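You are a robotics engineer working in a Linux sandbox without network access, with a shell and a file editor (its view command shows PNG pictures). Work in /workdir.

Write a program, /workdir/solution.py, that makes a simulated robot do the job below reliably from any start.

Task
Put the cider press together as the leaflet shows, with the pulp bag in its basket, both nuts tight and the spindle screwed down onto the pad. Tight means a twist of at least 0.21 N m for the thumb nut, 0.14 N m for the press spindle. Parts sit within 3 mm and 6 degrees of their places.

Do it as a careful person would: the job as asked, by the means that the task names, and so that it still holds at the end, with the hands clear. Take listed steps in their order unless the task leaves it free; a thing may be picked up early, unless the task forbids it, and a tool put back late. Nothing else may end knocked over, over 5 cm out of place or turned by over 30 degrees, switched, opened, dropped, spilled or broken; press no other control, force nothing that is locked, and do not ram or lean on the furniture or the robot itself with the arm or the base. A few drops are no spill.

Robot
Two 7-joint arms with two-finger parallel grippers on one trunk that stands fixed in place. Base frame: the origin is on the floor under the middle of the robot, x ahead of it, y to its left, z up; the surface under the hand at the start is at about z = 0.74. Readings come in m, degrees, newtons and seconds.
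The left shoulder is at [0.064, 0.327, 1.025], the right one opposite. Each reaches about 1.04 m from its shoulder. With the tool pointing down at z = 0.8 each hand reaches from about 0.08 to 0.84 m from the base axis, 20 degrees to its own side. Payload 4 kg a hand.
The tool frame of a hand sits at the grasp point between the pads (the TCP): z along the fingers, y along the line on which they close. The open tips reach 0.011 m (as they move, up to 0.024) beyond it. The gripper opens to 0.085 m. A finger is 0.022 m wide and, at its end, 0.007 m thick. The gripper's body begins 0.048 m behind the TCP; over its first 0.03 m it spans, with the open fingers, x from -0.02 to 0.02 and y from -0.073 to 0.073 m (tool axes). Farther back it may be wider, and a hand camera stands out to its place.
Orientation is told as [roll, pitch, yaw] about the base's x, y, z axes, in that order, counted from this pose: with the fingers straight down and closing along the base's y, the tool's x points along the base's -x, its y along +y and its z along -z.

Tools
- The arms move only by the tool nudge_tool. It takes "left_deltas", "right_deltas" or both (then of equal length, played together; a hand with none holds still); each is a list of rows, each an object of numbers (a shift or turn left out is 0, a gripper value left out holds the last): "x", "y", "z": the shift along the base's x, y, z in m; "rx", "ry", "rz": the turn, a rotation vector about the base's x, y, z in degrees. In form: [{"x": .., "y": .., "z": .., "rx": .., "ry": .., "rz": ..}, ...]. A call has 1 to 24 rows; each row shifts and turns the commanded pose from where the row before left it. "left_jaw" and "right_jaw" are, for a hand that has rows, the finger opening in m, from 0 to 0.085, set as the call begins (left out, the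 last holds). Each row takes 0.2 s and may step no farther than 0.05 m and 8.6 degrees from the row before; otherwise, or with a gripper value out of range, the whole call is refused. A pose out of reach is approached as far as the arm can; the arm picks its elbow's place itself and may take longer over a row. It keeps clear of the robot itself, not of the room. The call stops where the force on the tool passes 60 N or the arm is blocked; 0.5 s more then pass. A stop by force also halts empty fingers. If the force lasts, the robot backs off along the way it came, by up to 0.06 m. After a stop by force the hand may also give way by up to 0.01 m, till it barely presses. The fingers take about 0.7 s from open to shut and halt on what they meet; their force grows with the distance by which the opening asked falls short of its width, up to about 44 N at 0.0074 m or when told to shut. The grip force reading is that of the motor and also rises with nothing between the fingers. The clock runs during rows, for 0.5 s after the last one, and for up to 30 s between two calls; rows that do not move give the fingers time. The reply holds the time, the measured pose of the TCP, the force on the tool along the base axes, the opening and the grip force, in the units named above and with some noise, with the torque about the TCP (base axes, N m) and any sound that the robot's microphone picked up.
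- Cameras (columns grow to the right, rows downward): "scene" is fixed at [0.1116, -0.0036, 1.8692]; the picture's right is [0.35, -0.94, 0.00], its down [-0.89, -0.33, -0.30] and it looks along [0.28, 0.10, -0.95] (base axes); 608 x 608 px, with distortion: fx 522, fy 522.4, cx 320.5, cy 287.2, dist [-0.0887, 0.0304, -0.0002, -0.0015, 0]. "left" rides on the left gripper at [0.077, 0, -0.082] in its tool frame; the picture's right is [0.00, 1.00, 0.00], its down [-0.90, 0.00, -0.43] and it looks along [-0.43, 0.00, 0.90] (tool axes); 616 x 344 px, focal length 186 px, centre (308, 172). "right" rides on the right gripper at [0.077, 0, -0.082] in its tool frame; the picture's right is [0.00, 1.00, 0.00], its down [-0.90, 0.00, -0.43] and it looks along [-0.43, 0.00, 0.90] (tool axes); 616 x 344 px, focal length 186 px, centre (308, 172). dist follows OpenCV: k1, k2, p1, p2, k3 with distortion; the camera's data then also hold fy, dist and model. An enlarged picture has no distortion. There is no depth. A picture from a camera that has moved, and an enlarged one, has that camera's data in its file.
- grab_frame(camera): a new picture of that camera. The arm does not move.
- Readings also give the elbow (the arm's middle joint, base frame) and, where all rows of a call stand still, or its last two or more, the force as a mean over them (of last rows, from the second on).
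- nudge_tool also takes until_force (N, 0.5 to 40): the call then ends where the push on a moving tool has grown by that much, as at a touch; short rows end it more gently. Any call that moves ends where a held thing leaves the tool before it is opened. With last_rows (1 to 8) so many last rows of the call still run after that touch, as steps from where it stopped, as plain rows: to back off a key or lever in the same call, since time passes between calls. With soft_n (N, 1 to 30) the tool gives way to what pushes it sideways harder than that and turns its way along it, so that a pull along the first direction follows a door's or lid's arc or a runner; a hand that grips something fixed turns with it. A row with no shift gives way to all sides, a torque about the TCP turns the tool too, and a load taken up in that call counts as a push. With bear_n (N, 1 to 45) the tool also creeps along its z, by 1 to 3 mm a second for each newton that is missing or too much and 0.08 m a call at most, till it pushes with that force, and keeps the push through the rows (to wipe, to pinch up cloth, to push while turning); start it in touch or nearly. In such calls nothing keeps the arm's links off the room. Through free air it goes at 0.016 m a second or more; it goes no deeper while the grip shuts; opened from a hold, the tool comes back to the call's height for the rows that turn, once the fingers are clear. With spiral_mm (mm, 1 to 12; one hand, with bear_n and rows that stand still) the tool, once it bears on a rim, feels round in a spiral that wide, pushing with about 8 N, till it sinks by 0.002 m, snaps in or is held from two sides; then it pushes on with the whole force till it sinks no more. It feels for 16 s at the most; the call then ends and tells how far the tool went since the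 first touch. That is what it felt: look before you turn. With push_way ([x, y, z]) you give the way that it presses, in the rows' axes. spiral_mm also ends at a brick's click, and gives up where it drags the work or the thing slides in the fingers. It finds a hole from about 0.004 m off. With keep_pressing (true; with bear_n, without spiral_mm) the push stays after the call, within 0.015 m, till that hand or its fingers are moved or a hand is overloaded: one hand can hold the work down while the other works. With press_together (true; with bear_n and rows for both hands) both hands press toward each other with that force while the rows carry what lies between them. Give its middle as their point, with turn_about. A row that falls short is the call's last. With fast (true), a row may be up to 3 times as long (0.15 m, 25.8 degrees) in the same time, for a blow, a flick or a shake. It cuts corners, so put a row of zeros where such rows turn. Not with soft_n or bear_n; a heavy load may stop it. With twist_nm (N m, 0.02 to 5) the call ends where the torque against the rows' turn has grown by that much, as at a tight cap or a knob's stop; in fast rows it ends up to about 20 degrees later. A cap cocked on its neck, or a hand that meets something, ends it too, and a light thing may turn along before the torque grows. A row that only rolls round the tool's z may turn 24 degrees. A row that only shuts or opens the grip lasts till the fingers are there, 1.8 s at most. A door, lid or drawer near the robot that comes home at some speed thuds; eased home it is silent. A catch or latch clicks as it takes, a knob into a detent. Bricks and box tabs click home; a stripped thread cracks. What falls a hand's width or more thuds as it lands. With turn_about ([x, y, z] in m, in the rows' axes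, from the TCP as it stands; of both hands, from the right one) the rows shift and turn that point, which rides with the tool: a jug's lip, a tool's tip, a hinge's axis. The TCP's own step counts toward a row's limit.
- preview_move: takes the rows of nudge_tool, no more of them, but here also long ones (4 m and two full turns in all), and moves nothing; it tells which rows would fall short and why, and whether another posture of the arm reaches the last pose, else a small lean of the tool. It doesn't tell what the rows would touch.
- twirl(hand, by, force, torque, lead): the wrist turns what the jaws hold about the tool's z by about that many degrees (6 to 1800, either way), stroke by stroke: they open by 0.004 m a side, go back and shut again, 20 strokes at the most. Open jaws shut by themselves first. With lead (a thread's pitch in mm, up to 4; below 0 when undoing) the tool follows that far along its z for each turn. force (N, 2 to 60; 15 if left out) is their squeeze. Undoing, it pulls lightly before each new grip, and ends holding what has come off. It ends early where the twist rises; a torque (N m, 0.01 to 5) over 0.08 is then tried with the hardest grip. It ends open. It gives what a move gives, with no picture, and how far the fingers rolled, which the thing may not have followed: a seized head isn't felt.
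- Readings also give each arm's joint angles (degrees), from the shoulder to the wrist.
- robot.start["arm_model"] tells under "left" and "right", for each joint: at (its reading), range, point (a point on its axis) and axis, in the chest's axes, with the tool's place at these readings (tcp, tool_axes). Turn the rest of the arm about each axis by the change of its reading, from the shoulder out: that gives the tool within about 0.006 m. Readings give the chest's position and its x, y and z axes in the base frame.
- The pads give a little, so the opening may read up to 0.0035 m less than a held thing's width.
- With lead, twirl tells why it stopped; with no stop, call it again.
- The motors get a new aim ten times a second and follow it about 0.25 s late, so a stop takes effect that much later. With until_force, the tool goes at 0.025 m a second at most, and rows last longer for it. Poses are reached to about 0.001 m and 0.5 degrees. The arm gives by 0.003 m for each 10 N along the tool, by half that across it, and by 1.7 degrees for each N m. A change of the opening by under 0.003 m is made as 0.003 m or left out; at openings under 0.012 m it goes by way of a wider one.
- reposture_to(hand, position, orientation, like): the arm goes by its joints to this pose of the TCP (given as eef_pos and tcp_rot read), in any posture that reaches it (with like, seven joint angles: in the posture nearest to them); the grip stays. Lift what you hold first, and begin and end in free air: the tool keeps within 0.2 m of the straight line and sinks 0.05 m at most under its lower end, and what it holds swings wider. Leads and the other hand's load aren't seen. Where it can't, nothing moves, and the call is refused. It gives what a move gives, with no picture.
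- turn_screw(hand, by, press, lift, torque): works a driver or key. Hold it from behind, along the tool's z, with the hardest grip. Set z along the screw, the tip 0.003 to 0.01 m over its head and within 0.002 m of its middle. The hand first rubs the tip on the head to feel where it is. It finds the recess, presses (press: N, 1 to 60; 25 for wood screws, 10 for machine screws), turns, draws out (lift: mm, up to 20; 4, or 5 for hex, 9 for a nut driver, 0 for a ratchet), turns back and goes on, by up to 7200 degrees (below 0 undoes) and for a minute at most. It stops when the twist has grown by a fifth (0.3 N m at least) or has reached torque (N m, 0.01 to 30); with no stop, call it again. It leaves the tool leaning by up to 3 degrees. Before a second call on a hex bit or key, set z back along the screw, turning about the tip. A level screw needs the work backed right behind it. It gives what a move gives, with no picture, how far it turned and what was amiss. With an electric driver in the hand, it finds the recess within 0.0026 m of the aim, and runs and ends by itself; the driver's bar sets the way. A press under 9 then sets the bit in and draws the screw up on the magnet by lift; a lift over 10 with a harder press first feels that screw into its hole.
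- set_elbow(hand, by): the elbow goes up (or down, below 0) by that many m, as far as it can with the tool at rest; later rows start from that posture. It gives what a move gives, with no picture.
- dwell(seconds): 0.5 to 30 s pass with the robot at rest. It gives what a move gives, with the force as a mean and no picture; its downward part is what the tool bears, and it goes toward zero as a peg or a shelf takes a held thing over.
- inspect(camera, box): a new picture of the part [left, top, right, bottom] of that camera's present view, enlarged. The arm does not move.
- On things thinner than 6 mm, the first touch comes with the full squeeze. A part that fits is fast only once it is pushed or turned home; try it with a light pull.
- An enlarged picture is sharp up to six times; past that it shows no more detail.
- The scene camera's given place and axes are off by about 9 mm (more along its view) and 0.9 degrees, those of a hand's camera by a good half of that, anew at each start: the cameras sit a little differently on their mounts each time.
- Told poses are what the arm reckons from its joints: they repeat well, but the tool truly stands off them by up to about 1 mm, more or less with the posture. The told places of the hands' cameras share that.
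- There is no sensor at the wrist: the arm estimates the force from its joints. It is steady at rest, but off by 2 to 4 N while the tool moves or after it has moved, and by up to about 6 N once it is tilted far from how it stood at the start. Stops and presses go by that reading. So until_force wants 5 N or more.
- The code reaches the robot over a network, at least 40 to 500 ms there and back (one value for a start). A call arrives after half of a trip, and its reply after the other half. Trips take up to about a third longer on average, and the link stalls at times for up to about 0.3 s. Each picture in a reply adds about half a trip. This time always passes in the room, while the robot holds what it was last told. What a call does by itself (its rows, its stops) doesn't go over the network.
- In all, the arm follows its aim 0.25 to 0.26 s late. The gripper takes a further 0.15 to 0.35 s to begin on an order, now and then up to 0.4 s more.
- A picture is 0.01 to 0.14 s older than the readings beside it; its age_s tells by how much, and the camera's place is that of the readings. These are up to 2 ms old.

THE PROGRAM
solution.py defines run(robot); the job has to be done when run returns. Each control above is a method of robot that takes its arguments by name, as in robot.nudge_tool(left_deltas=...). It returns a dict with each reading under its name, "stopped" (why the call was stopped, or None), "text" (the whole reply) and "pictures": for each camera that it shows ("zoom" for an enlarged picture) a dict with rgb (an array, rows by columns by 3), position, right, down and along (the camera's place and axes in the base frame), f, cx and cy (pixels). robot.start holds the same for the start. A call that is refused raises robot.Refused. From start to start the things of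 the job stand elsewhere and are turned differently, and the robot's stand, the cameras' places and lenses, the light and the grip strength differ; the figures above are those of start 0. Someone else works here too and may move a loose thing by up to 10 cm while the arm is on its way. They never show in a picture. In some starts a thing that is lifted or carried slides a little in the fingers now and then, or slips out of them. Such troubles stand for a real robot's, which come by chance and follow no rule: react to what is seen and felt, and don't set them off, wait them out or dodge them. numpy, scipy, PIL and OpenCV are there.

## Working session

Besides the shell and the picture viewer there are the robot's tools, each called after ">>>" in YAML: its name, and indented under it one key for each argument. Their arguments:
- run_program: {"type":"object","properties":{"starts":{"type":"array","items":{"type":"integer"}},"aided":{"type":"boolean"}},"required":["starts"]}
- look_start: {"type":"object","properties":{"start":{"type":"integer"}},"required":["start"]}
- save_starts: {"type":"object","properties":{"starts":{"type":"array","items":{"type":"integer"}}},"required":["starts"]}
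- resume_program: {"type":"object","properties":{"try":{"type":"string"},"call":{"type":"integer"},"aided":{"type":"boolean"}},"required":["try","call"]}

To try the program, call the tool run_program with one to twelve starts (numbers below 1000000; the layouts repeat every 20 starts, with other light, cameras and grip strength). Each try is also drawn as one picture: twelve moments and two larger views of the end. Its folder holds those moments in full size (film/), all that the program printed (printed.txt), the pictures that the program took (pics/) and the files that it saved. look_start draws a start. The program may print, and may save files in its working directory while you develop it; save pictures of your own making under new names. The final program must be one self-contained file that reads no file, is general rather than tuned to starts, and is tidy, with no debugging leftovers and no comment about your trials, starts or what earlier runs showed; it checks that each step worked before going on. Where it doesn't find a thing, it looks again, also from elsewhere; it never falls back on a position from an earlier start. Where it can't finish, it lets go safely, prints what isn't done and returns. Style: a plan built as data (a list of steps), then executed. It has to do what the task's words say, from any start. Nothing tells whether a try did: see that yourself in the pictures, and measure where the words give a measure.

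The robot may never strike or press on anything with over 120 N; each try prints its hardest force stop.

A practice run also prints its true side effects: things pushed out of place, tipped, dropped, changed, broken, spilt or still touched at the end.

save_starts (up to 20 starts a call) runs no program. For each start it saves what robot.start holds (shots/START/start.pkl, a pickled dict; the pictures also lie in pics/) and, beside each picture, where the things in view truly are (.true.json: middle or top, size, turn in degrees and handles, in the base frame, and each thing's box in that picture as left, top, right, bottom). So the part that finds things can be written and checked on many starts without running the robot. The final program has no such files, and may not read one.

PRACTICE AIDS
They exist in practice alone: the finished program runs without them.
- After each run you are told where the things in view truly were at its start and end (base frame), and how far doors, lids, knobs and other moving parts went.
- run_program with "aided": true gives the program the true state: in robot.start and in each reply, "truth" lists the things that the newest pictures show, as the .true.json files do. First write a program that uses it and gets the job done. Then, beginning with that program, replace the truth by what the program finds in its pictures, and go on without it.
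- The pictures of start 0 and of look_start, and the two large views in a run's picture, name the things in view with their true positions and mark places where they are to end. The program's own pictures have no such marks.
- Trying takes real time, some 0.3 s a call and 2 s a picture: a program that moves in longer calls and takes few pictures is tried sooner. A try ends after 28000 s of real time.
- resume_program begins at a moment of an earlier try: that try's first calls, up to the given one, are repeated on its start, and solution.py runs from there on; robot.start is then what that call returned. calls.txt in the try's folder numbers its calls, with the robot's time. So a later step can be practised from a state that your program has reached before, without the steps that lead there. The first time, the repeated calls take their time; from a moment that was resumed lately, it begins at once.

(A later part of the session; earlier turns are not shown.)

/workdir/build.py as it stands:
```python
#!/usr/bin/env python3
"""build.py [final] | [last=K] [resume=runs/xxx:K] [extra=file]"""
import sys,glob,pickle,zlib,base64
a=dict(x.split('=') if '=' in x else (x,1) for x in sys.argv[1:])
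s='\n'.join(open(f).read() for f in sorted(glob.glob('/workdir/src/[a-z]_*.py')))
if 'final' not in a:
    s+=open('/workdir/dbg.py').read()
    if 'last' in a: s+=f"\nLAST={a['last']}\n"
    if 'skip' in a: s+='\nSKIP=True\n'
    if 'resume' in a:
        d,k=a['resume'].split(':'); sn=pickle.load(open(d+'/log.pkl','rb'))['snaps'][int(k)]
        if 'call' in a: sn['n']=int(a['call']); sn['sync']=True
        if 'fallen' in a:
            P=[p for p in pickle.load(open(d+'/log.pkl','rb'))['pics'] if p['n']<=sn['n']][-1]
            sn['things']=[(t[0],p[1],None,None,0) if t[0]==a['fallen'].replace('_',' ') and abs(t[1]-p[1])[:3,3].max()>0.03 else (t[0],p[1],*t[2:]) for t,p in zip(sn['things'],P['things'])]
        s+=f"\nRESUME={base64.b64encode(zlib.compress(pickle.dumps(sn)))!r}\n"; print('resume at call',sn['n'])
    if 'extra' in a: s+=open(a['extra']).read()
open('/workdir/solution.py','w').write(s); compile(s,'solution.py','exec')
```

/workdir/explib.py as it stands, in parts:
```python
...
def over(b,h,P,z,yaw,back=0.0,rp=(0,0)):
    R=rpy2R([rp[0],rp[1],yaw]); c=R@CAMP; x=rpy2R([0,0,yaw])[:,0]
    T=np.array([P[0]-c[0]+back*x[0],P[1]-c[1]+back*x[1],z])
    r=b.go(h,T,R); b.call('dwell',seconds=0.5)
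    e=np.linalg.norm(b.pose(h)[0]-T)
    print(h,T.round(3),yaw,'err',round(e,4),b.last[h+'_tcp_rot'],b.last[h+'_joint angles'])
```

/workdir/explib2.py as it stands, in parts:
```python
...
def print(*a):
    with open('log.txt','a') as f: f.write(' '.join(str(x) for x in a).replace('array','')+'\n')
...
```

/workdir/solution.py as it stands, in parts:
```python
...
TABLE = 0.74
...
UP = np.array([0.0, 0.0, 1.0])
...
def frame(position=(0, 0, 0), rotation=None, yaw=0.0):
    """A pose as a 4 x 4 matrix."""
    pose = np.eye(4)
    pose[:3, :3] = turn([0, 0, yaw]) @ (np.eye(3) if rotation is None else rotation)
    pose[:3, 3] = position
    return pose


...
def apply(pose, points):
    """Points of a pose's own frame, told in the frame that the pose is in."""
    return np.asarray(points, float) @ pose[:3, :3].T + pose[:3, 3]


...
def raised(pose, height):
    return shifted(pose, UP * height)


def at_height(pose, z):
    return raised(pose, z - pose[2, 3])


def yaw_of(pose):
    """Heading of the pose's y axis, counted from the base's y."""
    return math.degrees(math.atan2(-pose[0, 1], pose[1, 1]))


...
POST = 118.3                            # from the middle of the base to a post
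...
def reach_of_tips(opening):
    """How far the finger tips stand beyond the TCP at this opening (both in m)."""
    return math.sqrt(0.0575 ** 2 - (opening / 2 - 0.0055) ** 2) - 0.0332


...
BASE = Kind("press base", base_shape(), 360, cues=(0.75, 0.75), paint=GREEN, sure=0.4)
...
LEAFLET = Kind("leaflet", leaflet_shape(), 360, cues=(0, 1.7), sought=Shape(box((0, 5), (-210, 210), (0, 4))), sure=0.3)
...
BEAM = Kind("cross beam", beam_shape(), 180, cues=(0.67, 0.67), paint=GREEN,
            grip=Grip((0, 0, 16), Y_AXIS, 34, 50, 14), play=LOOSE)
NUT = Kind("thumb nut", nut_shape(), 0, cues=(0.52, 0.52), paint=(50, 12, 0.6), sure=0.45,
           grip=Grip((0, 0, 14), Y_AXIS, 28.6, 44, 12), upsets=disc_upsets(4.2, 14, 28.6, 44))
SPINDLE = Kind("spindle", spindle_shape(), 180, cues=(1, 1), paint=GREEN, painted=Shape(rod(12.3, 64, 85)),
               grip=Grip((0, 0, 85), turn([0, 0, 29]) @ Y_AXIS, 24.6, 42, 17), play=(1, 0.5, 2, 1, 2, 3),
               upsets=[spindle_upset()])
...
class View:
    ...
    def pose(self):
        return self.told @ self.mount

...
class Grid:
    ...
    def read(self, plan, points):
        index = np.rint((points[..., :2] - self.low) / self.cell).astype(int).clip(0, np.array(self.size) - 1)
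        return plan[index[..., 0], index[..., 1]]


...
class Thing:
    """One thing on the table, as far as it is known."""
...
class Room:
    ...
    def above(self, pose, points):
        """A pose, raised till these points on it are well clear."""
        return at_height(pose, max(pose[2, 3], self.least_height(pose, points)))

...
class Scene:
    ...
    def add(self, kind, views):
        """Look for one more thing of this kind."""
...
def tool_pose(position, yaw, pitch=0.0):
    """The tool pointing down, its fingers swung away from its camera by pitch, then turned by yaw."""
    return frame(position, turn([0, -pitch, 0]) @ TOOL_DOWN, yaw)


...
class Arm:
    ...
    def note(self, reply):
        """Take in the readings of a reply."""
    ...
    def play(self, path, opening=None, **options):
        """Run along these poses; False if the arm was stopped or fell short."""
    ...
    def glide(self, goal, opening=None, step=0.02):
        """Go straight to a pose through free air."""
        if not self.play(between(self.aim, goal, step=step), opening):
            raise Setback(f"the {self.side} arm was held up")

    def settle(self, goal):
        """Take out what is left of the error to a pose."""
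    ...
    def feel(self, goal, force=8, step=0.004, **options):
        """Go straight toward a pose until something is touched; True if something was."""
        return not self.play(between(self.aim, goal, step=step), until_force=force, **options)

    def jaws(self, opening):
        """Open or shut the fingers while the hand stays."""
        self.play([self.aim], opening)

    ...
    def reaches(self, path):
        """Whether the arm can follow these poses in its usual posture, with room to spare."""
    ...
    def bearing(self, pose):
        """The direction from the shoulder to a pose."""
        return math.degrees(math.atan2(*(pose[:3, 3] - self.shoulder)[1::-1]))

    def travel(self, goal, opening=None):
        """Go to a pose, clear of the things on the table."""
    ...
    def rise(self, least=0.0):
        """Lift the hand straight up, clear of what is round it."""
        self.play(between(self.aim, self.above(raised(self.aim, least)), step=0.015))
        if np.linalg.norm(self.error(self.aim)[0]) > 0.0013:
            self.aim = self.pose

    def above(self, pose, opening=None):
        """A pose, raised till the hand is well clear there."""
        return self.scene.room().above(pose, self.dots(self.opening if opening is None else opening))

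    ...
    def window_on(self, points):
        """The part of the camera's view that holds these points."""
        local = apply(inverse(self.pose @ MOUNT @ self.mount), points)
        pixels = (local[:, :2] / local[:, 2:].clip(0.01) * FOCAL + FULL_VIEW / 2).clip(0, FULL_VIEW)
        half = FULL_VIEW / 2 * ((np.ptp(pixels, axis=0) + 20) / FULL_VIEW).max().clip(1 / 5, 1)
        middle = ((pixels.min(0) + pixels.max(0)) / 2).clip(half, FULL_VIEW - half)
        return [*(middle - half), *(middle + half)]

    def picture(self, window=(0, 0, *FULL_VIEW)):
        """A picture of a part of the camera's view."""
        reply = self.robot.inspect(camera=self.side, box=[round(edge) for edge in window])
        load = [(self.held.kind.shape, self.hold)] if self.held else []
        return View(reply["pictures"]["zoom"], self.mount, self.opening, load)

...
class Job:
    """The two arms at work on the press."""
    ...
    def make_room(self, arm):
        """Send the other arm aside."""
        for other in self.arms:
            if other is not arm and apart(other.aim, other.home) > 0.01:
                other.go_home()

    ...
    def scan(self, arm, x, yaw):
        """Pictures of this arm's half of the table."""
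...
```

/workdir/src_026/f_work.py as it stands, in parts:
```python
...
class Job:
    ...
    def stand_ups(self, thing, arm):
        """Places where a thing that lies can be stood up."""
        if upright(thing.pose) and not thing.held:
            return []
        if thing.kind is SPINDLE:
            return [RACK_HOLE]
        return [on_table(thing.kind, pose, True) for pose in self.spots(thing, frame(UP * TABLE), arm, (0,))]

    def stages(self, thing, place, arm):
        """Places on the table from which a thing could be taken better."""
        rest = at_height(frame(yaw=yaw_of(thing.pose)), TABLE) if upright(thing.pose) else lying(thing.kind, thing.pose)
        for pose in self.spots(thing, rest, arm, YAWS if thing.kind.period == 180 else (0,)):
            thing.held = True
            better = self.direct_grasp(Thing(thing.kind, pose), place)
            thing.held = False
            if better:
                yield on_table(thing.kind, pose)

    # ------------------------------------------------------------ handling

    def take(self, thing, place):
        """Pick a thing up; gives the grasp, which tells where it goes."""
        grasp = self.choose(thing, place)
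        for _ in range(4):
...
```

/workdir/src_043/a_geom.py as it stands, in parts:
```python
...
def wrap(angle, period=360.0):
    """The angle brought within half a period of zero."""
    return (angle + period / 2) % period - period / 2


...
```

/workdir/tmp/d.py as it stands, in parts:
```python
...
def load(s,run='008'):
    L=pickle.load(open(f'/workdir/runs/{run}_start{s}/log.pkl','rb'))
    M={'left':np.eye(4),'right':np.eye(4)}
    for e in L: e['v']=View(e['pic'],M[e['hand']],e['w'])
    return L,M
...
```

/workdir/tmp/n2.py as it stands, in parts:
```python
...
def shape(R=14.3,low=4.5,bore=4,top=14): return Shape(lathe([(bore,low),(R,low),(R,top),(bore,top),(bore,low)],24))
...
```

```bash
cd /workdir
ls shots | head -30; cat > tmp/audit_tail.py <<'E'

import pickle, base64, zlib, traceback
class Wrap:
    def __init__(s, robot, start): s.r, s.start, s.Refused, s.last = robot, start, robot.Refused, None
    def __getattr__(s, name):
        def call(**k):
            s.last = getattr(s.r, name)(**k); return s.last
        return call
def run(robot):
    try: audit(robot)
    except Exception: print(traceback.format_exc()[-700:])
def audit(robot):
    start = pickle.loads(zlib.decompress(base64.b64decode(START)))
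    w = Wrap(robot, start); job = Job(w); scene = job.scene
    r = robot.dwell(seconds=0.5)
    for a in job.arms:
        a.note(r); a.aim = a.pose; a.offset = a.offset * 0; a.note(r); a.aim = a.pose
    views, truths = [], []
    for a in job.arms:
        views += job.scan(a, 0.48, 90); truths += w.last.get('truth') or []
    scene.add(LEAFLET, views)
    t = [t for t in truths if t['name'] == 'cross beam'][-1]
    beam = frame([*t['centre'][:2], TABLE + 0.156], yaw=t['yaw'])
    scene.things += [Thing(BASE, raised(beam, -0.156)), Thing(BEAM, beam)]
    parts = [Thing(NUT, beam @ frame([s * POST / 1000, 0, 0.016])) for s in (1, -1)] + [Thing(SPINDLE, beam @ frame([0, 0, -0.0078]))]
    scene.things += parts; scene.surveyed = True
    def truth(arm, thing):
        top = apply(thing.pose, thing.kind.shape.high * UP * 0.9)
        arm.picture(arm.window_on(top + np.array([(-1, -1, 0), (1, 1, 0), (1, -1, 0), (-1, 1, 0)]) * 0.015))
        word = 'nut' if thing.kind is NUT else 'spindle'
        T = [t for t in w.last.get('truth') or [] if word in t['name'] and 'centre' in t and math.dist(t['centre'][:2], top[:2]) < 0.03]
        return T[0] if T else None
    for thing in parts:
        depth = 0.0105 if thing.kind is NUT else 0.0048
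        grip = thing.kind.grip
        for arm in sorted(job.arms, key=lambda a: math.dist(a.shoulder[:2], thing.pose[:2, 3])):
            tool = tool_pose(apply(thing.pose, thing.kind.shape.high * UP) + UP * (reach_of_tips(grip.width / 1000) - depth), arm.bearing(thing.pose) + 260)
            if arm.reaches([raised(tool, 0.05), tool]): break
        job.make_room(arm)
        arm.travel(arm.above(raised(tool, 0.03), 0.044), 0.044)
        a = truth(arm, thing); over = arm.aim
        if arm.feel(tool): print('touch'); arm.rise(0.02); continue
        arm.settle(tool); arm.jaws(0.0); arm.jaws(0.0)
        def tz():
            arm.note(w.dwell(seconds=0.5)); return w.last[arm.side + '_wrist_torque'][2]
        zero, profile = np.mean([tz() for _ in range(4)]), []
        for k in range(24):
            arm.play([arm.aim @ frame(yaw=0.5)]); profile.append(np.mean([tz(), tz()]) - zero)
            if abs(profile[-1]) > (0.23 if thing.kind is NUT else 0.16): break
        arm.jaws(0.044); arm.glide(at_height(arm.aim, over[2, 3])); arm.glide(over)
        b = truth(arm, thing)
        print(thing.kind.name, a and (a['centre'], 'tilt', a.get('tilt'), 'yaw', a['yaw'], '->', b and b['yaw']), 'twist', np.round(profile, 2).tolist())
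        arm.rise(0.02)
E
cat > tmp/mkaudit.py <<'E'
import pickle,zlib,base64,sys,glob,numpy as np
st=pickle.load(open(sorted(glob.glob('shots/*/start.pkl'))[0],'rb'))
print(st.keys())
d={k:v for k,v in st.items() if k not in('pictures','truth','text')}
d['pictures']={h:{**st['pictures'][h],'rgb':np.zeros((9,9,3),np.uint8)} for h in('left','right')}
open('solution.py','w').write(open('tmp/final_044.py').read()+open('tmp/audit_tail.py').read()+f"\nSTART={base64.b64encode(zlib.compress(pickle.dumps(d)))!r}\n")
E
./py tmp/mkaudit.py; ./py - <<'E'
import pickle,glob,numpy as np
for f in sorted(glob.glob('shots/*/start.pkl'))[:6]:
    s=pickle.load(open(f,'rb')); print(f,s['chest position'],np.round(s['arm_model']['left']['point'][1],4))
E
```

```text
0
1
10
11
12
13
14
15
16
17
18
19
2
3
4
5
6
7
8
9
dict_keys(['stopped', 'text', 'time_s', 'left_eef_pos', 'left_tcp_rot', 'left_ft_force', 'left_wrist_torque', 'left_gripper_width', 'left_gripper_force', 'left_joint angles', 'left_elbow', 'right_eef_pos', 'right_tcp_rot', 'right_ft_force', 'right_wrist_torque', 'right_gripper_width', 'right_gripper_force', 'right_joint angles', 'right_elbow', 'chest position', 'chest axes', 'pictures', 'arm_model'])
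shots/0/start.pkl [0.0002, 0.0, 1.0249] [0.0644 0.3269 0.    ]
shots/1/start.pkl [0.0001, 0.0001, 1.0247] [0.0629 0.3345 0.    ]
shots/10/start.pkl [-0.0002, -0.0, 1.0248] [0.0599 0.3354 0.    ]
shots/11/start.pkl [0.0, -0.0001, 1.0248] [0.0613 0.3352 0.    ]
shots/12/start.pkl [-0.0002, 0.0002, 1.0249] [0.0589 0.3353 0.    ]
shots/13/start.pkl [0.0002, 0.0001, 1.0248] [0.0635 0.3341 0.    ]
```

>>> resume_program:
  try: "044_start137"
  call: 725
  aided: true

```text
start 137: the program ran to its end; ended at 2029 s after 132 calls; force stops 0; side effects: none; picture: runs/045_start137/film.png
truly, at the start (base frame, m): press base middle [0.552, -0.007, 0.831], turned -96.0 degrees; pocket ring middle [0.415, 0.287, 0.752], turned -71.0 degrees; stave middle [0.547, 0.404, 0.792], turned -88.0 degrees; stave middle [0.55, 0.338, 0.792], turned -88.0 degrees; stave middle [0.552, 0.272, 0.792], turned -88.0 degrees; stave middle [0.554, 0.206, 0.792], turned -88.0 degrees; stave middle [0.592, 0.406, 0.792], turned -88.0 degrees; stave middle [0.595, 0.34, 0.792], turned -88.0 degrees; stave middle [0.597, 0.274, 0.792], turned -88.0 degrees; stave middle [0.599, 0.208, 0.792], turned -88.0 degrees; top hoop middle [0.413, -0.253, 0.75], turned -1.0 degrees; pulp bag middle [0.355, 0.447, 0.784], turned 102.0 degrees; pressing plate middle [0.387, -0.421, 0.755], turned 146.0 degrees; pressure pad middle [0.54, -0.488, 0.748], turned -5.0 degrees; cross beam middle [0.619, -0.322, 0.748], turned -88.0 degrees; thumb nut middle [0.764, -0.34, 0.747], turned -152.0 degrees
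truly, at the end (base frame, m): press base middle [0.552, -0.007, 0.831], turned -96.0 degrees; pocket ring middle [0.564, -0.009, 0.788], turned -50.0 degrees; stave middle [0.615, 0.007, 0.826], turned -73.0 degrees; stave middle [0.538, -0.056, 0.826], turned -28.0 degrees; stave middle [0.517, 0.016, 0.826], turned -118.0 degrees; stave middle [0.548, 0.042, 0.826], turned -163.0 degrees; stave middle [0.611, -0.034, 0.826], turned -118.0 degrees; stave middle [0.579, -0.06, 0.826], turned 17.0 degrees; stave middle [0.512, -0.025, 0.826], turned -73.0 degrees; stave middle [0.589, 0.038, 0.826], turned 152.0 degrees; top hoop middle [0.564, -0.011, 0.864], turned -5.0 degrees; pulp bag middle [0.563, -0.008, 0.826], turned 36.0 degrees; pressing plate middle [0.564, -0.008, 0.863], turned -171.0 degrees; pressure pad middle [0.564, -0.008, 0.88], turned 50.0 degrees; cross beam middle [0.564, -0.008, 0.904], turned -96.0 degrees; thumb nut middle [0.552, -0.126, 0.919], turned -104.0 degrees
thumb nut ([0.552, -0.126, 0.919], 'tilt', 0, 'yaw', -107.0, '->', -104.0) twist [-0.0, 0.04, 0.0, -0.08, 0.03, 0.15, 0.13, 0.24]
thumb nut None twist [-0.04, -0.03, -0.02, -0.08, -0.08, -0.09, -0.13, -0.12, -0.12, -0.13, -0.13, -0.21, -0.23]
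spindle None twist [-0.0, 0.2]
```

```bash
cd /workdir && ./py - <<'E'
s=open('tmp/audit_tail.py').read()
a=s.index("        zero, profile = np.mean"); b=s.index("        arm.rise(0.02)\n", s.index("print(thing.kind.name, a and"))
s=s[:a]+'''        if thing.kind is SPINDLE:
            zero, profile = np.mean([tz() for _ in range(4)]), []
            for k in range(8):
                arm.play([arm.aim @ frame(yaw=1)]); profile.append(np.mean([tz(), tz()]) - zero)
                if profile[-1] > 0.25: break
            print('spindle twist per degree', np.round(profile, 2).tolist())
        else:
            gripped = truth(arm, thing)
            arm.play([arm.aim @ frame(yaw=-k) for k in range(2, 32, 2)])
            arm.jaws(0.044); arm.jaws(0.0); arm.jaws(0.0)
            rows = []
            for k in range(40):
                arm.play([arm.aim @ frame(yaw=1.5)]); t = np.mean([tz(), tz()]); b = truth(arm, thing)
                rows.append((b['yaw'], t))
                zero = np.median([r[1] for r in rows[1:8]]) if k > 7 else t
                if t - zero > 0.55 or wrap(b['yaw'] - a['yaw']) < -3: break
            print('nut left at', a['yaw'], 'gripped', gripped['yaw'], 'zero', round(zero, 2), 'curve', ' '.join(f"{wrap(a['yaw'] - y):.0f}:{t - zero:.2f}" for y, t in rows))
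        arm.jaws(0.044); arm.glide(at_height(arm.aim, over[2, 3]))
'''+s[b:]
s=s.replace("        a = truth(arm, thing); over = arm.aim\n","        a = truth(arm, thing); over = arm.aim\n        if thing.kind is NUT and a is None: continue\n")
open('tmp/audit_tail.py','w').write(s)
E
./py tmp/mkaudit.py >/dev/null; grep -h -E "twirl|twist_nm" runs/043_start13[0-3]/log.txt | cut -c1-330 | head -40
```

```text
#434 twirl r by=720 force=15 torque=0.4 lead=1.25 t=777.1 p=[540.8 1.4 943.9] e=[-0.2 -0.2 -2. ][-0.8 -0.5 179.4] F=[-2 0 0] Tz=0.01 w=42.1 q=[42 42 15 65 -11 74 -93] STOP= fingers rolled: 720.0 | strokes: 5
#442 twirl r by=720 force=15 torque=0.4 lead=1.25 t=842.7 p=[540.8 1.4 941.8] e=[-0.2 -0.2 -1.6][-0.6 -1. 179.9] F=[0 1 -1] Tz=-0.08 w=41.3 q=[42 42 15 65 -11 74 -93] STOP= fingers rolled: 720.0 | strokes: 5
#451 twirl r by=720 force=15 torque=0.4 lead=1.25 t=901.6 p=[541.3 1.5 940.9] e=[0.3 0. -1.1][-0.3 0.4 -116.6] F=[-1 0 -1] Tz=0.03 w=41.3 q=[35 42 1 64 -1 74 -36] STOP=the twist at the wrist rose to the torque asked for fingers rolled: 453.0 | strokes: 5 | stopped: the twist at the wrist rose to the torque asked for
#461 nudge_ r deltas=24r[0.0,0.0,0.0,0.0,0.1,-48.0] twist_nm=0.3 t=923.9 p=[541.1 1.7 939.8] e=[0.5 0.1 0.1][-0. -0.4 21.4] F=[0 1 0] Tz=-0.13 w=26.7 q=[25 43 -19 64 14 74 45] STOP=stopped in row 15 (right hand): the torque grew by the amount asked
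#503 twirl r by=720 force=15 torque=0.4 lead=1.25 t=1043.5 p=[318. 78.8 943.8] e=[-0. 0.4 -2.2][0.1 1.4 -179.9] F=[-1 1 0] Tz=0.01 w=42.1 q=[62 28 7 89 -4 63 -96] STOP= fingers rolled: 720.0 | strokes: 5
#511 twirl r by=720 force=15 torque=0.4 lead=1.25 t=1109.7 p=[318.4 78.7 941.7] e=[0. -0.3 -1.7][0.4 -1.2 179.5] F=[-1 1 -1] Tz=0.04 w=41.3 q=[62 28 7 89 -4 62 -96] STOP= fingers rolled: 720.0 | strokes: 5
#519 twirl r by=720 force=15 torque=0.4 lead=1.25 t=1167.0 p=[318. 78.9 939.8] e=[-0.4 -0.1 -1.1][0.3 0.1 -101.3] F=[1 1 0] Tz=-0.1 w=41.3 q=[50 30 -12 88 6 63 -27] STOP=the twist at the wrist rose to the torque asked for fingers rolled: 462.0 | strokes: 5 | stopped: the twist at the wrist rose to the torque asked for
#528 nudge_ r deltas=24r[0.0,0.0,0.0,-0.0,-0.0,-48.0] twist_nm=0.3 t=1185.0 p=[318.3 79.3 939.4] e=[-0.1 0.3 0.3][0.1 0. 37.7] F=[0 0 0] Tz=-0.22 w=26.7 q=[37 33 -33 87 19 65 53] STOP=stopped in row 7 (right hand): the torque grew by the amount asked
#632 twirl l by=720 force=15 torque=0.2 lead=4 t=1470.1 p=[429.4 42. 1001.7] e=[0.3 0.4 -6.9][1.5 -0.4 180. ] F=[1 1 1] Tz=0.0 w=37.3 q=[12 30 -42 82 20 76 83] STOP= fingers rolled: 720.0 | strokes: 5
#642 twirl l by=720 force=15 torque=0.2 lead=4 t=1538.0 p=[429.1 42. 994.6] e=[0.6 -0.6 -7. ][0.4 -0.7 179.2] F=[0 0 0] Tz=-0.25 w=37.3 q=[12 30 -42 84 21 74 83] STOP= fingers rolled: 720.0 | strokes: 5
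#652 nudge_ l deltas=24r[0.0,0.0,0.0,-0.0,0.0,-48.0] twist_nm=0.3 t=1561.9 p=[429.1 42.2 977.6] e=[0.2 0.4 0.2][-0. -0.2 0.2] F=[1 0 0] Tz=-0.09 w=52.9 q=[30 26 -12 87 6 68 -37]
#653 nudge_ l deltas=24r[0.0,0.0,0.0,-0.0,0.0,-48.0] twist_nm=0.3 t=1567.5 p=[429.3 42.4 977.1] e=[0.4 0.6 -0.3][0.2 -0.1 0.2] F=[1 -2 0] Tz=-0.05 w=52.9 q=[23 27 -23 87 11 69 6]
#654 nudge_ l deltas=24r[0.0,0.0,0.0,-0.0,0.0,-48.0] twist_nm=0.3 t=1573.2 p=[428.9 42.1 977.5] e=[0. 0.3 0.1][-0. -0.2 0.3] F=[1 0 0] Tz=-0.07 w=52.9 q=[16 29 -34 86 17 70 49]
#655 nudge_ l deltas=24r[0.0,0.0,0.0,-0.0,0.0,-48.0] twist_nm=0.3 t=1579.2 p=[429. 42.1 977.5] e=[0.1 0.3 0.1][0.1 -0.1 0.4] F=[0 1 1] Tz=0.03 w=52.9 q=[10 32 -46 86 24 72 91]
#668 nudge_ l deltas=24r[0.0,0.0,0.0,0.2,-0.1,-48.0] twist_nm=0.3 t=1605.7 p=[428.9 41.7 976.5] e=[-0.4 0. -0. ][-0.2 0.3 17.9] F=[1 1 1] Tz=0.09 w=53.2 q=[32 25 -8 87 4 68 -53] STOP=stopped in row 16 (left hand): the torque grew by the amount asked
#680 nudge_ l deltas=24r[0.0,0.0,0.0,0.0,0.0,-48.0] twist_nm=0.3 t=1626.9 p=[428.9 42. 976.6] e=[0. 0.2 0.4][0.1 0.2 17.7] F=[1 -1 1] Tz=0.57 w=52.9 q=[32 26 -8 87 4 68 -53] STOP=stopped in row 18 (left hand): the torque grew by the amount asked
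#421 twirl r by=720 force=15 torque=0.4 lead=1.25 t=719.3 p=[548.3 -73.7 943.7] e=[-0.2 -1.2 -2.2][0.7 -0.2 179.8] F=[0 1 -1] Tz=0.18 w=44.1 q=[37 38 18 73 -12 71 -90] STOP= fingers rolled: 720.0 | strokes: 5
#429 twirl r by=720 force=15 torque=0.4 lead=1.25 t=784.6 p=[548.5 -73.6 940.2] e=[-0. -0.2 -2.9][-0.2 -0.4 179.7] F=[0 0 -1] Tz=0.18 w=44.1 q=[37 38 18 74 -12 70 -91] STOP= fingers rolled: 720.0 | strokes: 5
#437 twirl r by=720 force=15 torque=0.4 lead=1.25 t=849.6 p=[548.3 -73. 938.7] e=[-0.2 0.4 -1.9][-0.2 -0.2 132. ] F=[-1 1 -1] Tz=0.27 w=43.7 q=[43 39 29 74 -19 71 -134] STOP=the twist at the wrist rose to the torque asked for fingers rolled: 590.0 | strokes: 5 | stopped: the twist at the wrist rose to the torque asked for
#449 nudge_ r deltas=24r[0.0,0.0,0.0,-0.0,0.5,-48.0] twist_nm=0.3 t=875.5 p=[548.6 -73.4 939.1] e=[1. 0.6 -0.5][-0.4 0.2 0.6] F=[1 -1 -2] Tz=0.38 w=27.9 q=[20 39 -14 72 9 70 27]
#458 twirl r by=720 force=15 torque=0.4 lead=1.25 t=923.3 p=[548.4 -73.6 939. ] e=[0.2 -0.4 0.1][0.5 0.6 -142.3] F=[1 1 -1] Tz=0.11 w=42.8 q=[32 37 9 73 -6 69 -57] STOP=it turns too hard, or the strokes slip, at about 0.34 N m fingers rolled: 283.0 | strokes: 4 | stopped: it turns too hard, or the strokes slip, at about 0.34 N m
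#470 nudge_ r deltas=24r[0.0,0.0,0.0,-0.0,-0.2,-48.0] twist_nm=0.3 t=948.1 p=[548.4 -73.5 938.4] e=[0.3 0.1 -0.7][0.1 0.1 0.5] F=[0 0 -2] Tz=0.4 w=27.9 q=[21 39 -13 72 9 70 27]
#479 twirl r by=720 force=15 torque=0.4 lead=1.25 t=1027.4 p=[548.1 -73.5 938.3] e=[-0. -0.1 -0.8][-0.2 1.8 -177. ] F=[0 1 -1] Tz=0.23 w=42.4 q=[36 38 16 74 -12 70 -88] STOP= fingers rolled: 720.0 | strokes: 6
#489 twirl r by=720 force=15 torque=0.4 lead=1.25 t=1106.0 p=[547.7 -73.7 938.9] e=[-0.8 -0.3 0.3][0. 0.1 -98. ] F=[0 1 -2] Tz=0.14 w=41.6 q=[26 38 -2 73 2 70 -18] STOP=the twist at the wrist rose to the torque asked for fingers rolled: 496.0 | strokes: 6 | stopped: the twist at the wrist rose to the torque asked for
#500 nudge_ r deltas=24r[0.0,0.0,0.0,0.0,-0.1,-48.0] twist_nm=0.3 t=1123.8 p=[548.2 -72.5 939.3] e=[0.2 0.6 0. ][-0.1 -0.1 47.3] F=[1 1 -2] Tz=0.32 w=27.3 q=[15 40 -25 72 17 71 68] STOP=stopped in row 3 (right hand): the torque grew by the amount asked
#540 twirl r by=720 force=15 torque=0.4 lead=1.25 t=1238.0 p=[313.7 -50.5 942.3] e=[0. -0.2 -3.1][-0.6 -0.3 -179.2] F=[2 1 -1] Tz=0.25 w=44.1 q=[62 17 18 108 -6 57 -92] STOP= fingers rolled: 720.0 | strokes: 5
#551 twirl r by=720 force=15 torque=0.4 lead=1.25 t=1307.5 p=[313.8 -50.8 940.1] e=[0.1 -0.5 -3.7][0. 0.8 -179.8] F=[0 1 -1] Tz=0.12 w=43.7 q=[63 16 19 109 -7 56 -92] STOP= fingers rolled: 720.0 | strokes: 5
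#561 twirl r by=720 force=15 torque=0.4 lead=1.25 t=1358.7 p=[314.1 -50.3 938.6] e=[-0.1 -0.6 -1.4][-0.1 -0. 93.1] F=[1 1 1] Tz=0.06 w=43.3 q=[84 20 48 110 -18 58 -166] STOP=the twist at the wrist rose to the torque asked for fingers rolled: 447.0 | strokes: 4 | stopped: the twist at the wrist rose to the torque asked for
#572 nudge_ r deltas=24r[0.0,0.0,0.0,0.0,0.3,-48.0] twist_nm=0.3 t=1385.1 p=[313.6 -50.1 938.5] e=[-0.1 0.2 -0.9][-0.1 0.1 0.9] F=[1 1 0] Tz=0.52 w=27.5 q=[51 16 5 109 -2 55 36]
#580 twirl r by=720 force=15 torque=0.4 lead=1.25 t=1431.9 p=[313.1 -50.5 938.5] e=[-0.6 -0.2 -0.5][0.2 -0.2 -120.2] F=[1 0 -2] Tz=0.08 w=40.7 q=[58 16 12 109 -4 55 -35] STOP=the twist at the wrist rose to the torque asked for fingers rolled: 287.0 | strokes: 4 | stopped: the twist at the wrist rose to the torque asked for
#590 nudge_ r deltas=24r[0.0,0.0,0.0,-0.1,0.1,-48.0] twist_nm=0.3 t=1453.3 p=[313.7 -49.8 938.4] e=[-0.1 0.9 -0.4][-0.2 -0.1 0.9] F=[2 0 0] Tz=0.46 w=27.3 q=[47 17 -1 108 0 55 33]
#600 twirl r by=720 force=15 torque=0.4 lead=1.25 t=1527.8 p=[313.4 -50.6 938.7] e=[-0.6 -0.2 0. ][0.2 -0.3 81.3] F=[0 0 0] Tz=0.13 w=41.2 q=[87 22 53 110 -20 59 -175] STOP= fingers rolled: 640.0 | strokes: 5
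#609 twirl r by=720 force=15 torque=0.4 lead=1.25 t=1597.0 p=[313.3 -50.9 938.6] e=[-0.4 -0.6 -0.3][-0.2 -0. 118. ] F=[0 1 -1] Tz=0.12 w=40.7 q=[74 18 34 110 -12 56 -148] STOP=it turns too hard, or the strokes slip, at about 0.33 N m fingers rolled: 383.0 | strokes: 6 | stopped: it turns too hard, or the strokes slip, at about 0
#619 nudge_ r deltas=24r[0.0,0.0,0.0,0.0,0.0,-48.0] twist_nm=0.3 t=1617.2 p=[313.6 -50.7 938.8] e=[-0.1 -0.4 -0.1][0.1 0.1 44.6] F=[1 1 0] Tz=0.01 w=26.9 q=[41 17 -8 108 3 55 75] STOP=stopped in row 4 (right hand): the torque grew by the amount asked
#715 twirl l by=720 force=15 torque=0.2 lead=4 t=1871.2 p=[429.7 -61.3 1001.7] e=[0.1 0.3 -7.4][0.7 -0.5 -179.5] F=[0 0 0] Tz=-0.03 w=37.6 q=[29 37 -34 68 21 80 86] STOP= fingers rolled: 720.0 | strokes: 5
#723 twirl l by=720 force=15 torque=0.2 lead=4 t=1936.2 p=[429.8 -61.5 994.2] e=[0.2 0.1 -7.1][-0.5 -0.1 179.7] F=[0 1 0] Tz=0.14 w=37.6 q=[29 38 -34 69 20 79 86] STOP= fingers rolled: 720.0 | strokes: 5
#736 nudge_ l deltas=24r[0.0,0.0,0.0,0.0,-0.0,-48.0] twist_nm=0.3 t=1965.6 p=[429.2 -61. 976.5] e=[-0.4 0.6 -0.7][0. 0. 0.2] F=[0 0 -1] Tz=0.18 w=52.5 q=[53 34 13 72 -7 74 -101]
#737 nudge_ l deltas=24r[0.0,0.0,0.0,0.0,-0.0,-48.0] twist_nm=0.3 t=1971.1 p=[429.8 -60.7 976.6] e=[0.2 0.9 -0.6][-0.1 0.2 0.3] F=[0 0 0] Tz=0.23 w=52.7 q=[47 34 1 72 -1 74 -58]
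#738 nudge_ l deltas=24r[0.0,0.0,0.0,0.0,-0.0,-48.0] twist_nm=0.3 t=1973.9 p=[430.2 -60.5 976.2] e=[0.6 1.1 -1. ][-0. 0.2 31.4] F=[0 -1 0] Tz=0.18 w=52.7 q=[45 34 -3 72 1 74 -43] STOP=stopped in row 10 (left hand): the torque grew by the amount asked
#752 nudge_ l deltas=24r[0.0,0.0,0.0,0.0,0.0,-48.0] twist_nm=0.3 t=1996.5 p=[429.8 -61.5 976. ] e=[-0.5 0.7 0.3][0.1 -0. 10.2] F=[0 0 0] Tz=0.32 w=53.1 q=[45 34 -3 72 2 74 -43] STOP=stopped in row 21 (left hand): the torque grew by the amount asked
```

>>> resume_program:
  try: "044_start137"
  call: 725
  aided: true

```text
start 137: the program ran to its end; ended at 2099 s after 204 calls; force stops 0; side effects: none; picture: runs/046_start137/film.png
truly, at the start (base frame, m): press base middle [0.552, -0.007, 0.831], turned -96.0 degrees; pocket ring middle [0.415, 0.287, 0.752], turned -71.0 degrees; stave middle [0.547, 0.404, 0.792], turned -88.0 degrees; stave middle [0.55, 0.338, 0.792], turned -88.0 degrees; stave middle [0.552, 0.272, 0.792], turned -88.0 degrees; stave middle [0.554, 0.206, 0.792], turned -88.0 degrees; stave middle [0.592, 0.406, 0.792], turned -88.0 degrees; stave middle [0.595, 0.34, 0.792], turned -88.0 degrees; stave middle [0.597, 0.274, 0.792], turned -88.0 degrees; stave middle [0.599, 0.208, 0.792], turned -88.0 degrees; top hoop middle [0.413, -0.253, 0.75], turned -1.0 degrees; pulp bag middle [0.355, 0.447, 0.784], turned 102.0 degrees; pressing plate middle [0.387, -0.421, 0.755], turned 146.0 degrees; pressure pad middle [0.54, -0.488, 0.748], turned -5.0 degrees; cross beam middle [0.619, -0.322, 0.748], turned -88.0 degrees; thumb nut middle [0.764, -0.34, 0.747], turned -152.0 degrees
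truly, at the end (base frame, m): press base middle [0.552, -0.007, 0.831], turned -96.0 degrees; pocket ring middle [0.564, -0.009, 0.788], turned -51.0 degrees; stave middle [0.615, 0.007, 0.826], turned -73.0 degrees; stave middle [0.538, -0.056, 0.826], turned -28.0 degrees; stave middle [0.611, -0.034, 0.826], turned -118.0 degrees; stave middle [0.512, -0.025, 0.826], turned -73.0 degrees; top hoop middle [0.564, -0.011, 0.864], turned -6.0 degrees; pressing plate middle [0.564, -0.008, 0.863], turned -171.0 degrees; pressure pad middle [0.564, -0.008, 0.88], turned 50.0 degrees; cross beam middle [0.564, -0.008, 0.904], turned -96.0 degrees; thumb nut middle [0.552, -0.126, 0.919], turned -111.0 degrees; thumb nut middle [0.576, 0.109, 0.919], turned 151.0 degrees; press spindle middle [0.564, -0.008, 0.931], turned -22.0 degrees; leaflet middle [0.848, -0.058, 0.873], turned -96.0 degrees; stave block middle [0.594, 0.307, 0.754], turned -88.0 degrees
nut left at -107.0 gripped -106.0 zero 0.23 curve -1:0.09 0:0.11 0:0.02 0:-0.03 1:-0.04 1:-0.04 1:0.00 1:0.00 1:0.05 1:0.02 1:-0.19 1:-0.32 1:-0.31 1:-0.21 1:-0.23 1:-0.24 1:-0.24 1:-0.37 1:-0.24 0:-0.43 0:-0.40 0:-0.34 -1:-0.48 -1:-0.33 -1:-0.08 0:-0.06 0:-0.05 1:0.10 2:0.10 3:0.01 4:-0.01
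nut left at 155.0 gripped 155.0 zero 0.3 curve 0:-0.04 1:0.13 2:0.16 3:0.26 4:0.00
spindle twist per degree [0.3]
```

```bash
cd /workdir && grep -n twirl runs/044_start137/calls.txt; grep -h -B3 -A12 -E "^ *#4(42|51|61) " runs/043_start130/log.txt | cut -c1-250 | head -60
```

```text
462:462 925.3 s twirl
472:472 992.8 s twirl
480:480 1050.3 s twirl
562:562 1275.1 s twirl
570:570 1340.5 s twirl
578:578 1390.2 s twirl
683:683 1685.8 s twirl
694:694 1751.8 s twirl
706:706 1800.3 s twirl
TOUCH 4.3
#440 nudge_ r deltas=1r[0.0,0.0,0.0,0.0,0.0,0.0] jaw=0.044 t=790.9 p=[539.9 1.3 962. ] e=[-0.2 0.2 -0.3][0. 0. 0.] F=[-1 1 -1] Tz=-0.01 w=44.0 q=[23 44 -25 61 18 79 69]
#441 nudge_ r deltas=5r[0.9,0.5,-18.9,0.4,0.2,0.1] until_force=8 t=792.7 p=[541. 2. 943.3] e=[-0. 0.4 -0.1][0. 0. -0.] F=[-1 1 -1] Tz=-0.01 w=44.0 q=[23 45 -25 63 18 76 69]
#442 twirl r by=720 force=15 torque=0.4 lead=1.25 t=842.7 p=[540.8 1.4 941.8] e=[-0.2 -0.2 -1.6][-0.6 -1. 179.9] F=[0 1 -1] Tz=-0.08 w=41.3 q=[42 42 15 65 -11 74 -93] STOP= fingers rolled: 720.0 | strokes: 5
#443 nudge_ r deltas=1r[0.0,0.0,0.0,0.0,0.0,0.0] jaw=0.044 t=844.2 p=[540.8 1.4 941.8] e=[0. 0. 0.][0. 0. 0.] F=[0 1 -1] Tz=-0.07 w=44.0 q=[42 42 15 65 -11 74 -93]
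#444 nudge_ r deltas=2r[0.0,0.0,24.1,0.0,0.0,0.0] t=845.5 p=[540.4 1.5 966.1] e=[-0.4 0.1 0.2][-0. -0.1 -0. ] F=[0 0 -1] Tz=-0.12 w=44.0 q=[42 41 16 63 -10 77 -93]
#445 nudge_ r deltas=23r[0.2,0.2,-1.2,-0.2,-0.4,180.1] jaw=0.0 t=850.9 p=[540.7 0.9 963.9] e=[-0.3 -0.7 -0.8][-0. -0.1 0.3] F=[-2 0 0] Tz=-0.01 w=0.0 q=[23 44 -26 61 18 79 70]
#446 nudge_ r deltas=13r[0.0,0.0,-24.0,0.0,0.0,0.0] until_force=6 t=853.9 p=[540.4 1.2 952. ] e=[-0.6 -0.4 11.3][-0. -0.1 0.1] F=[-1 0 1] Tz=-0.02 w=0.0 q=[23 44 -25 62 18 77 69] STOP=stopped in row 11 (right hand): felt
#447 nudge_ r deltas=1r[0.0,0.0,8.0,0.0,0.0,0.0] t=854.9 p=[540.4 1. 960. ] e=[0. -0.2 0. ][0. 0. 0.] F=[-1 0 0] Tz=-0.06 w=0.0 q=[23 44 -26 61 18 78 69]
TOUCH 2.0
#448 nudge_ r deltas=1r[0.0,0.0,0.0,0.0,0.0,0.0] jaw=0.044 t=856.7 p=[540.4 0.9 959.6] e=[0. -0.3 -0.4][0. 0. 0.] F=[-1 0 0] Tz=-0.06 w=43.5 q=[23 44 -25 61 18 78 69]
#449 nudge_ r deltas=5r[0.6,0.4,-18.9,0.0,0.1,-0.1] until_force=8 t=858.5 p=[541.1 1.8 940. ] e=[0.1 0.2 -1.1][-0. -0.1 0.1] F=[0 0 0] Tz=-0.07 w=43.5 q=[23 45 -25 63 18 76 69]
#450 nudge_ r deltas=1r[-0.1,-0.1,0.9,0.0,0.1,-0.1] t=859.6 p=[541.3 1.6 941.4] e=[0.3 0.1 -0.6][0. 0. -0.1] F=[0 0 -1] Tz=-0.01 w=43.5 q=[23 45 -25 63 18 76 69]
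#451 twirl r by=720 force=15 torque=0.4 lead=1.25 t=901.6 p=[541.3 1.5 940.9] e=[0.3 0. -1.1][-0.3 0.4 -116.6] F=[-1 0 -1] Tz=0.03 w=41.3 q=[35 42 1 64 -1 74 -36] STOP=the twist at the wrist rose to the torque asked for fingers rolled: 453.0 | stroke
#452 nudge_ r deltas=1r[0.0,0.0,0.0,0.0,0.0,0.0] jaw=0.044 t=903.1 p=[541.2 1.6 941. ] e=[-0.1 0.1 0.1][0. 0. 0.] F=[-1 0 -2] Tz=0.04 w=44.0 q=[35 42 1 64 -1 74 -36]
#453 nudge_ r deltas=2r[0.0,0.0,22.7,0.0,0.0,0.0] t=904.3 p=[540.9 1.3 963.8] e=[-0.4 -0.2 0.2][0. 0. 0.] F=[-1 0 -1] Tz=-0.05 w=44.0 q=[35 41 1 61 -1 78 -36]
#454 nudge_ r deltas=15r[-0.3,0.1,0.2,0.1,-0.3,116.7] jaw=0.0 t=908.2 p=[542. 1.3 964. ] e=[1. -0.3 0.2][-0.1 0. 0.1] F=[-1 0 0] Tz=-0.03 w=0.0 q=[23 44 -26 60 18 80 70]
#455 nudge_ r deltas=13r[0.0,0.0,-24.0,0.0,0.0,0.0] until_force=6 t=911.2 p=[541.4 1.5 950.1] e=[0.4 -0.1 10.3][-0.2 0.1 -0.1] F=[-2 1 0] Tz=0.1 w=0.0 q=[23 44 -25 62 18 77 69] STOP=stopped in row 11 (right hand): felt
#456 nudge_ r deltas=1r[0.0,0.0,8.0,0.0,0.0,0.0] t=912.3 p=[541.2 1.1 958.5] e=[-0.2 -0.4 0.4][0. -0.1 0.1] F=[-1 1 0] Tz=-0.08 w=0.0 q=[23 44 -25 61 18 79 69]
TOUCH 0.1
#457 nudge_ r deltas=1r[0.0,0.0,0.0,0.0,0.0,0.0] jaw=0.044 t=914.1 p=[541.3 1.1 958.4] e=[-0.1 -0.4 0.3][0. -0.1 0. ] F=[-1 1 0] Tz=-0.07 w=44.8 q=[23 44 -25 61 18 79 69]
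#458 nudge_ r deltas=5r[-0.4,0.1,-18.9,0.2,-0.1,0.1] until_force=8 t=915.9 p=[541.5 1.7 938.6] e=[0.5 0.1 -0.6][-0.1 0. -0.1] F=[0 2 -1] Tz=0.19 w=44.8 q=[23 45 -25 63 18 76 69]
#459 nudge_ r deltas=1r[-0.4,-0.1,0.5,0.1,-0.0,0.1] t=917.0 p=[541.1 1.3 939.8] e=[0.5 -0.3 0.1][0.3 -0. -0.1] F=[0 2 -1] Tz=-0.01 w=44.8 q=[22 44 -25 64 18 75 69]
#460 nudge_ r deltas=1r[0.0,0.0,0.0,0.0,0.0,0.0] jaw=0.0 t=918.9 p=[541.1 1.6 939.8] e=[0.5 0. 0.1][0.3 -0.1 -0.1] F=[2 2 -1] Tz=0.0 w=28.9 q=[22 44 -25 64 18 75 69]
#461 nudge_ r deltas=24r[0.0,0.0,0.0,0.0,0.1,-48.0] twist_nm=0.3 t=923.9 p=[541.1 1.7 939.8] e=[0.5 0.1 0.1][-0. -0.4 21.4] F=[0 1 0] Tz=-0.13 w=26.7 q=[25 43 -19 64 14 74 45] STOP=stopped in row 15 (right hand): the torque grew by the amount asked
#462 nudge_ r deltas=1r[0.0,0.0,0.0,0.0,0.0,0.0] jaw=0.044 t=925.3 p=[541. 1.7 939.7] e=[-0.1 0. -0.1][0. 0. 0.] F=[0 1 0] Tz=-0.07 w=44.0 q=[25 44 -19 64 14 74 45]
#463 nudge_ r deltas=2r[0.0,0.0,21.9,0.0,0.0,0.0] t=926.6 p=[541.4 2. 961.7] e=[0.3 0.3 0. ][0.1 -0. 0.1] F=[0 0 -1] Tz=-0.04 w=44.0 q=[26 43 -19 62 13 77 46]
#464 nudge_ r deltas=2r[0.0,0.0,20.0,0.0,0.0,0.0] t=927.8 p=[541. 1.6 981. ] e=[-0.1 -0.1 -0.7][0. 0. 0.] F=[-2 0 0] Tz=-0.07 w=44.0 q=[26 42 -19 59 13 80 46]
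STEP 17 start the second thumb nut on its thread after call 464 cpu 69
CHOOSE thumb nut right (0, 0, 14) yaw -165 lean 8 final 0.2s
#465 nudge_ r deltas=16r[-239.9,-344.5,-162.8,-5.8,5.0,-73.3] jaw=0.044 t=932.0 p=[301.1 -342.2 818.1] e=[-0.1 0.6 -0.8][0.2 -0.3 0.1] F=[1 1 -1] Tz=-0.02 w=44.0 q=[0 22 1 135 3 30 13]
#466 inspec r box=[0, 0, 616, 344]
   guess thumb nut 0 1.03 [ 0.299 -0.343  0.74 ]
   refine thumb nut [ 0.6 -1.3  0.   0.   0.   0. ] 0.77
   refine thumb nut [ 0.6 -1.3  0.   0.   0.   0. ] 0.77
LOCATE thumb nut [ 0.6 -1.3  0.   0.   0.   0. ]  0.1s
#467 nudge_ r deltas=1r[0.6,-1.3,0.0,0.0,-0.0,-0.0] jaw=0.044 t=933.8 p=[301.4 -343.6 818.3] e=[-0.4 0.4 -0.6][0.1 -0.2 0.2] F=[1 0 0] Tz=-0.08 w=44.0 q=[0 22 1 135 3 30 13]
```

```bash
cd /workdir && cat > tmp/audit3_tail.py <<'E'

def audit(robot):
    start = pickle.loads(zlib.decompress(base64.b64decode(START)))
    w = Wrap(robot, start); job = Job(w)
    r = robot.dwell(seconds=0.5)
    for a in job.arms:
        a.offset = a.offset * 0; a.note(r); a.aim = a.pose
    arm = min(job.arms, key=lambda a: a.pose[2, 3]); home = arm.aim
    def yaw():
        arm.picture((250, 200, 366, 264))
        T = [t for t in w.last['truth'] if 'nut' in t['name'] and math.dist(t['centre'][:2], arm.pose[:2, 3]) < 0.02]
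        return T[0]['yaw']
    def tz(): return w.last[arm.side + '_wrist_torque'][2]
    LEFT = -107
    for lap in range(8):
        arm.jaws(0.0); y = yaw(); todo = (y - LEFT) % 360
        if todo > 150:
            by = min(180, todo - 100)
            arm.play([arm.aim @ frame(yaw=k) for k in np.linspace(0, by, 24)[1:]], bear_n=1)
        else:
            if todo > 30: arm.play([arm.aim @ frame(yaw=k) for k in np.linspace(0, todo - 30, 24)[1:]], bear_n=1)
            arm.aim = at_height(arm.aim, arm.pose[2, 3]); rows = []
            for k in range(30):
                arm.play([arm.aim @ frame(yaw=2)]); t = tz(); arm.note(w.dwell(seconds=0.5)); rows.append((wrap(LEFT - yaw()), t, tz()))
            print('lap', lap, 'z', arm.pose[2, 3].round(4), ' '.join(f"{a:.0f}:{b:.2f}/{c:.2f}" for a, b, c in rows))
            if rows[-1][0] < 22: break
        z = arm.pose[2, 3]; arm.jaws(0.044)
        back = (yaw_of(home) - yaw_of(arm.aim)) % 360
        arm.play([arm.aim @ frame(yaw=-k) for k in np.linspace(0, back, 24)[1:]]); arm.glide(at_height(home, z))
    arm.jaws(0.044); arm.glide(raised(arm.aim, 0.03))
E
sed -i 's#open(.tmp/audit_tail.py.).read()#open("tmp/audit_tail.py").read()+"".join(open(f).read() for f in sys.argv[1:])#' tmp/mkaudit.py; ./py tmp/mkaudit.py tmp/audit3_tail.py >/dev/null; tail -c 300 tmp/mkaudit.py; grep -c "def audit" solution.py
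```

```text
tures']={h:{**st['pictures'][h],'rgb':np.zeros((9,9,3),np.uint8)} for h in('left','right')}
open('solution.py','w').write(open('tmp/final_044.py').read()+open("tmp/audit_tail.py").read()+"".join(open(f).read() for f in sys.argv[1:])+f"\nSTART={base64.b64encode(zlib.compress(pickle.dumps(d)))!r}\n")
2
```

>>> resume_program:
  try: "044_start137"
  call: 479
  aided: true

```text
start 137: the program ran to its end; ended at 1012 s after 3 calls; force stops 0; side effects: cp nut is still touched; picture: runs/047_start137/film.png
truly, at the start (base frame, m): press base middle [0.552, -0.007, 0.831], turned -96.0 degrees; pocket ring middle [0.415, 0.287, 0.752], turned -71.0 degrees; stave middle [0.547, 0.404, 0.792], turned -88.0 degrees; stave middle [0.55, 0.338, 0.792], turned -88.0 degrees; stave middle [0.552, 0.272, 0.792], turned -88.0 degrees; stave middle [0.554, 0.206, 0.792], turned -88.0 degrees; stave middle [0.592, 0.406, 0.792], turned -88.0 degrees; stave middle [0.595, 0.34, 0.792], turned -88.0 degrees; stave middle [0.597, 0.274, 0.792], turned -88.0 degrees; stave middle [0.599, 0.208, 0.792], turned -88.0 degrees; top hoop middle [0.413, -0.253, 0.75], turned -1.0 degrees; pulp bag middle [0.355, 0.447, 0.784], turned 102.0 degrees; pressing plate middle [0.387, -0.421, 0.755], turned 146.0 degrees; pressure pad middle [0.54, -0.488, 0.748], turned -5.0 degrees; cross beam middle [0.619, -0.322, 0.748], turned -88.0 degrees; thumb nut middle [0.764, -0.34, 0.747], turned -152.0 degrees
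truly, at the end (base frame, m): press base middle [0.552, -0.007, 0.831], turned -96.0 degrees; pocket ring middle [0.564, -0.009, 0.788], turned -50.0 degrees; stave middle [0.615, 0.007, 0.826], turned -73.0 degrees; stave middle [0.538, -0.057, 0.826], turned -28.0 degrees; stave middle [0.517, 0.016, 0.826], turned -118.0 degrees; stave middle [0.548, 0.042, 0.826], turned -163.0 degrees; stave middle [0.611, -0.034, 0.826], turned -118.0 degrees; stave middle [0.579, -0.06, 0.826], turned 17.0 degrees; stave middle [0.512, -0.025, 0.826], turned -73.0 degrees; stave middle [0.589, 0.038, 0.826], turned 152.0 degrees; top hoop middle [0.564, -0.012, 0.865], turned -6.0 degrees; pulp bag middle [0.563, -0.008, 0.826], turned 36.0 degrees; pressing plate middle [0.564, -0.008, 0.863], turned -171.0 degrees; pressure pad middle [0.564, -0.008, 0.88], turned 50.0 degrees; cross beam middle [0.564, -0.008, 0.904], turned -96.0 degrees; thumb nut middle [0.764, -0.34, 0.747], turned -152.0 degrees
Traceback (most recent call last):
  File "solution.py", line 2126, in run
    try: audit(robot)
         ~~~~~^^^^^^^
  File "solution.py", line 2197, in audit
    arm.jaws(0.0); y = yaw(); todo = (y - LEFT) % 360
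                       ~~~^^
  File "solution.py", line 2193, in yaw
    return T[0]['yaw']
           ~^^^
IndexError: list index out of range
```

```bash
cd /workdir && md5sum solution.py tmp/final_044.py && grep -c "def audit" solution.py && sed -n 574,580p runs/044_start137/calls.txt
```

```text
c64315b0ad323414f03f10029f2f31b8  solution.py
87cecd1984922fabb2ba1d49aecf9afc  tmp/final_044.py
2
574 1351.5 s nudge_tool
575 1352.5 s nudge_tool
576 1354.4 s nudge_tool
577 1356.3 s nudge_tool
578 1390.2 s twirl
579 1391.7 s nudge_tool
580 1393.0 s nudge_tool
```

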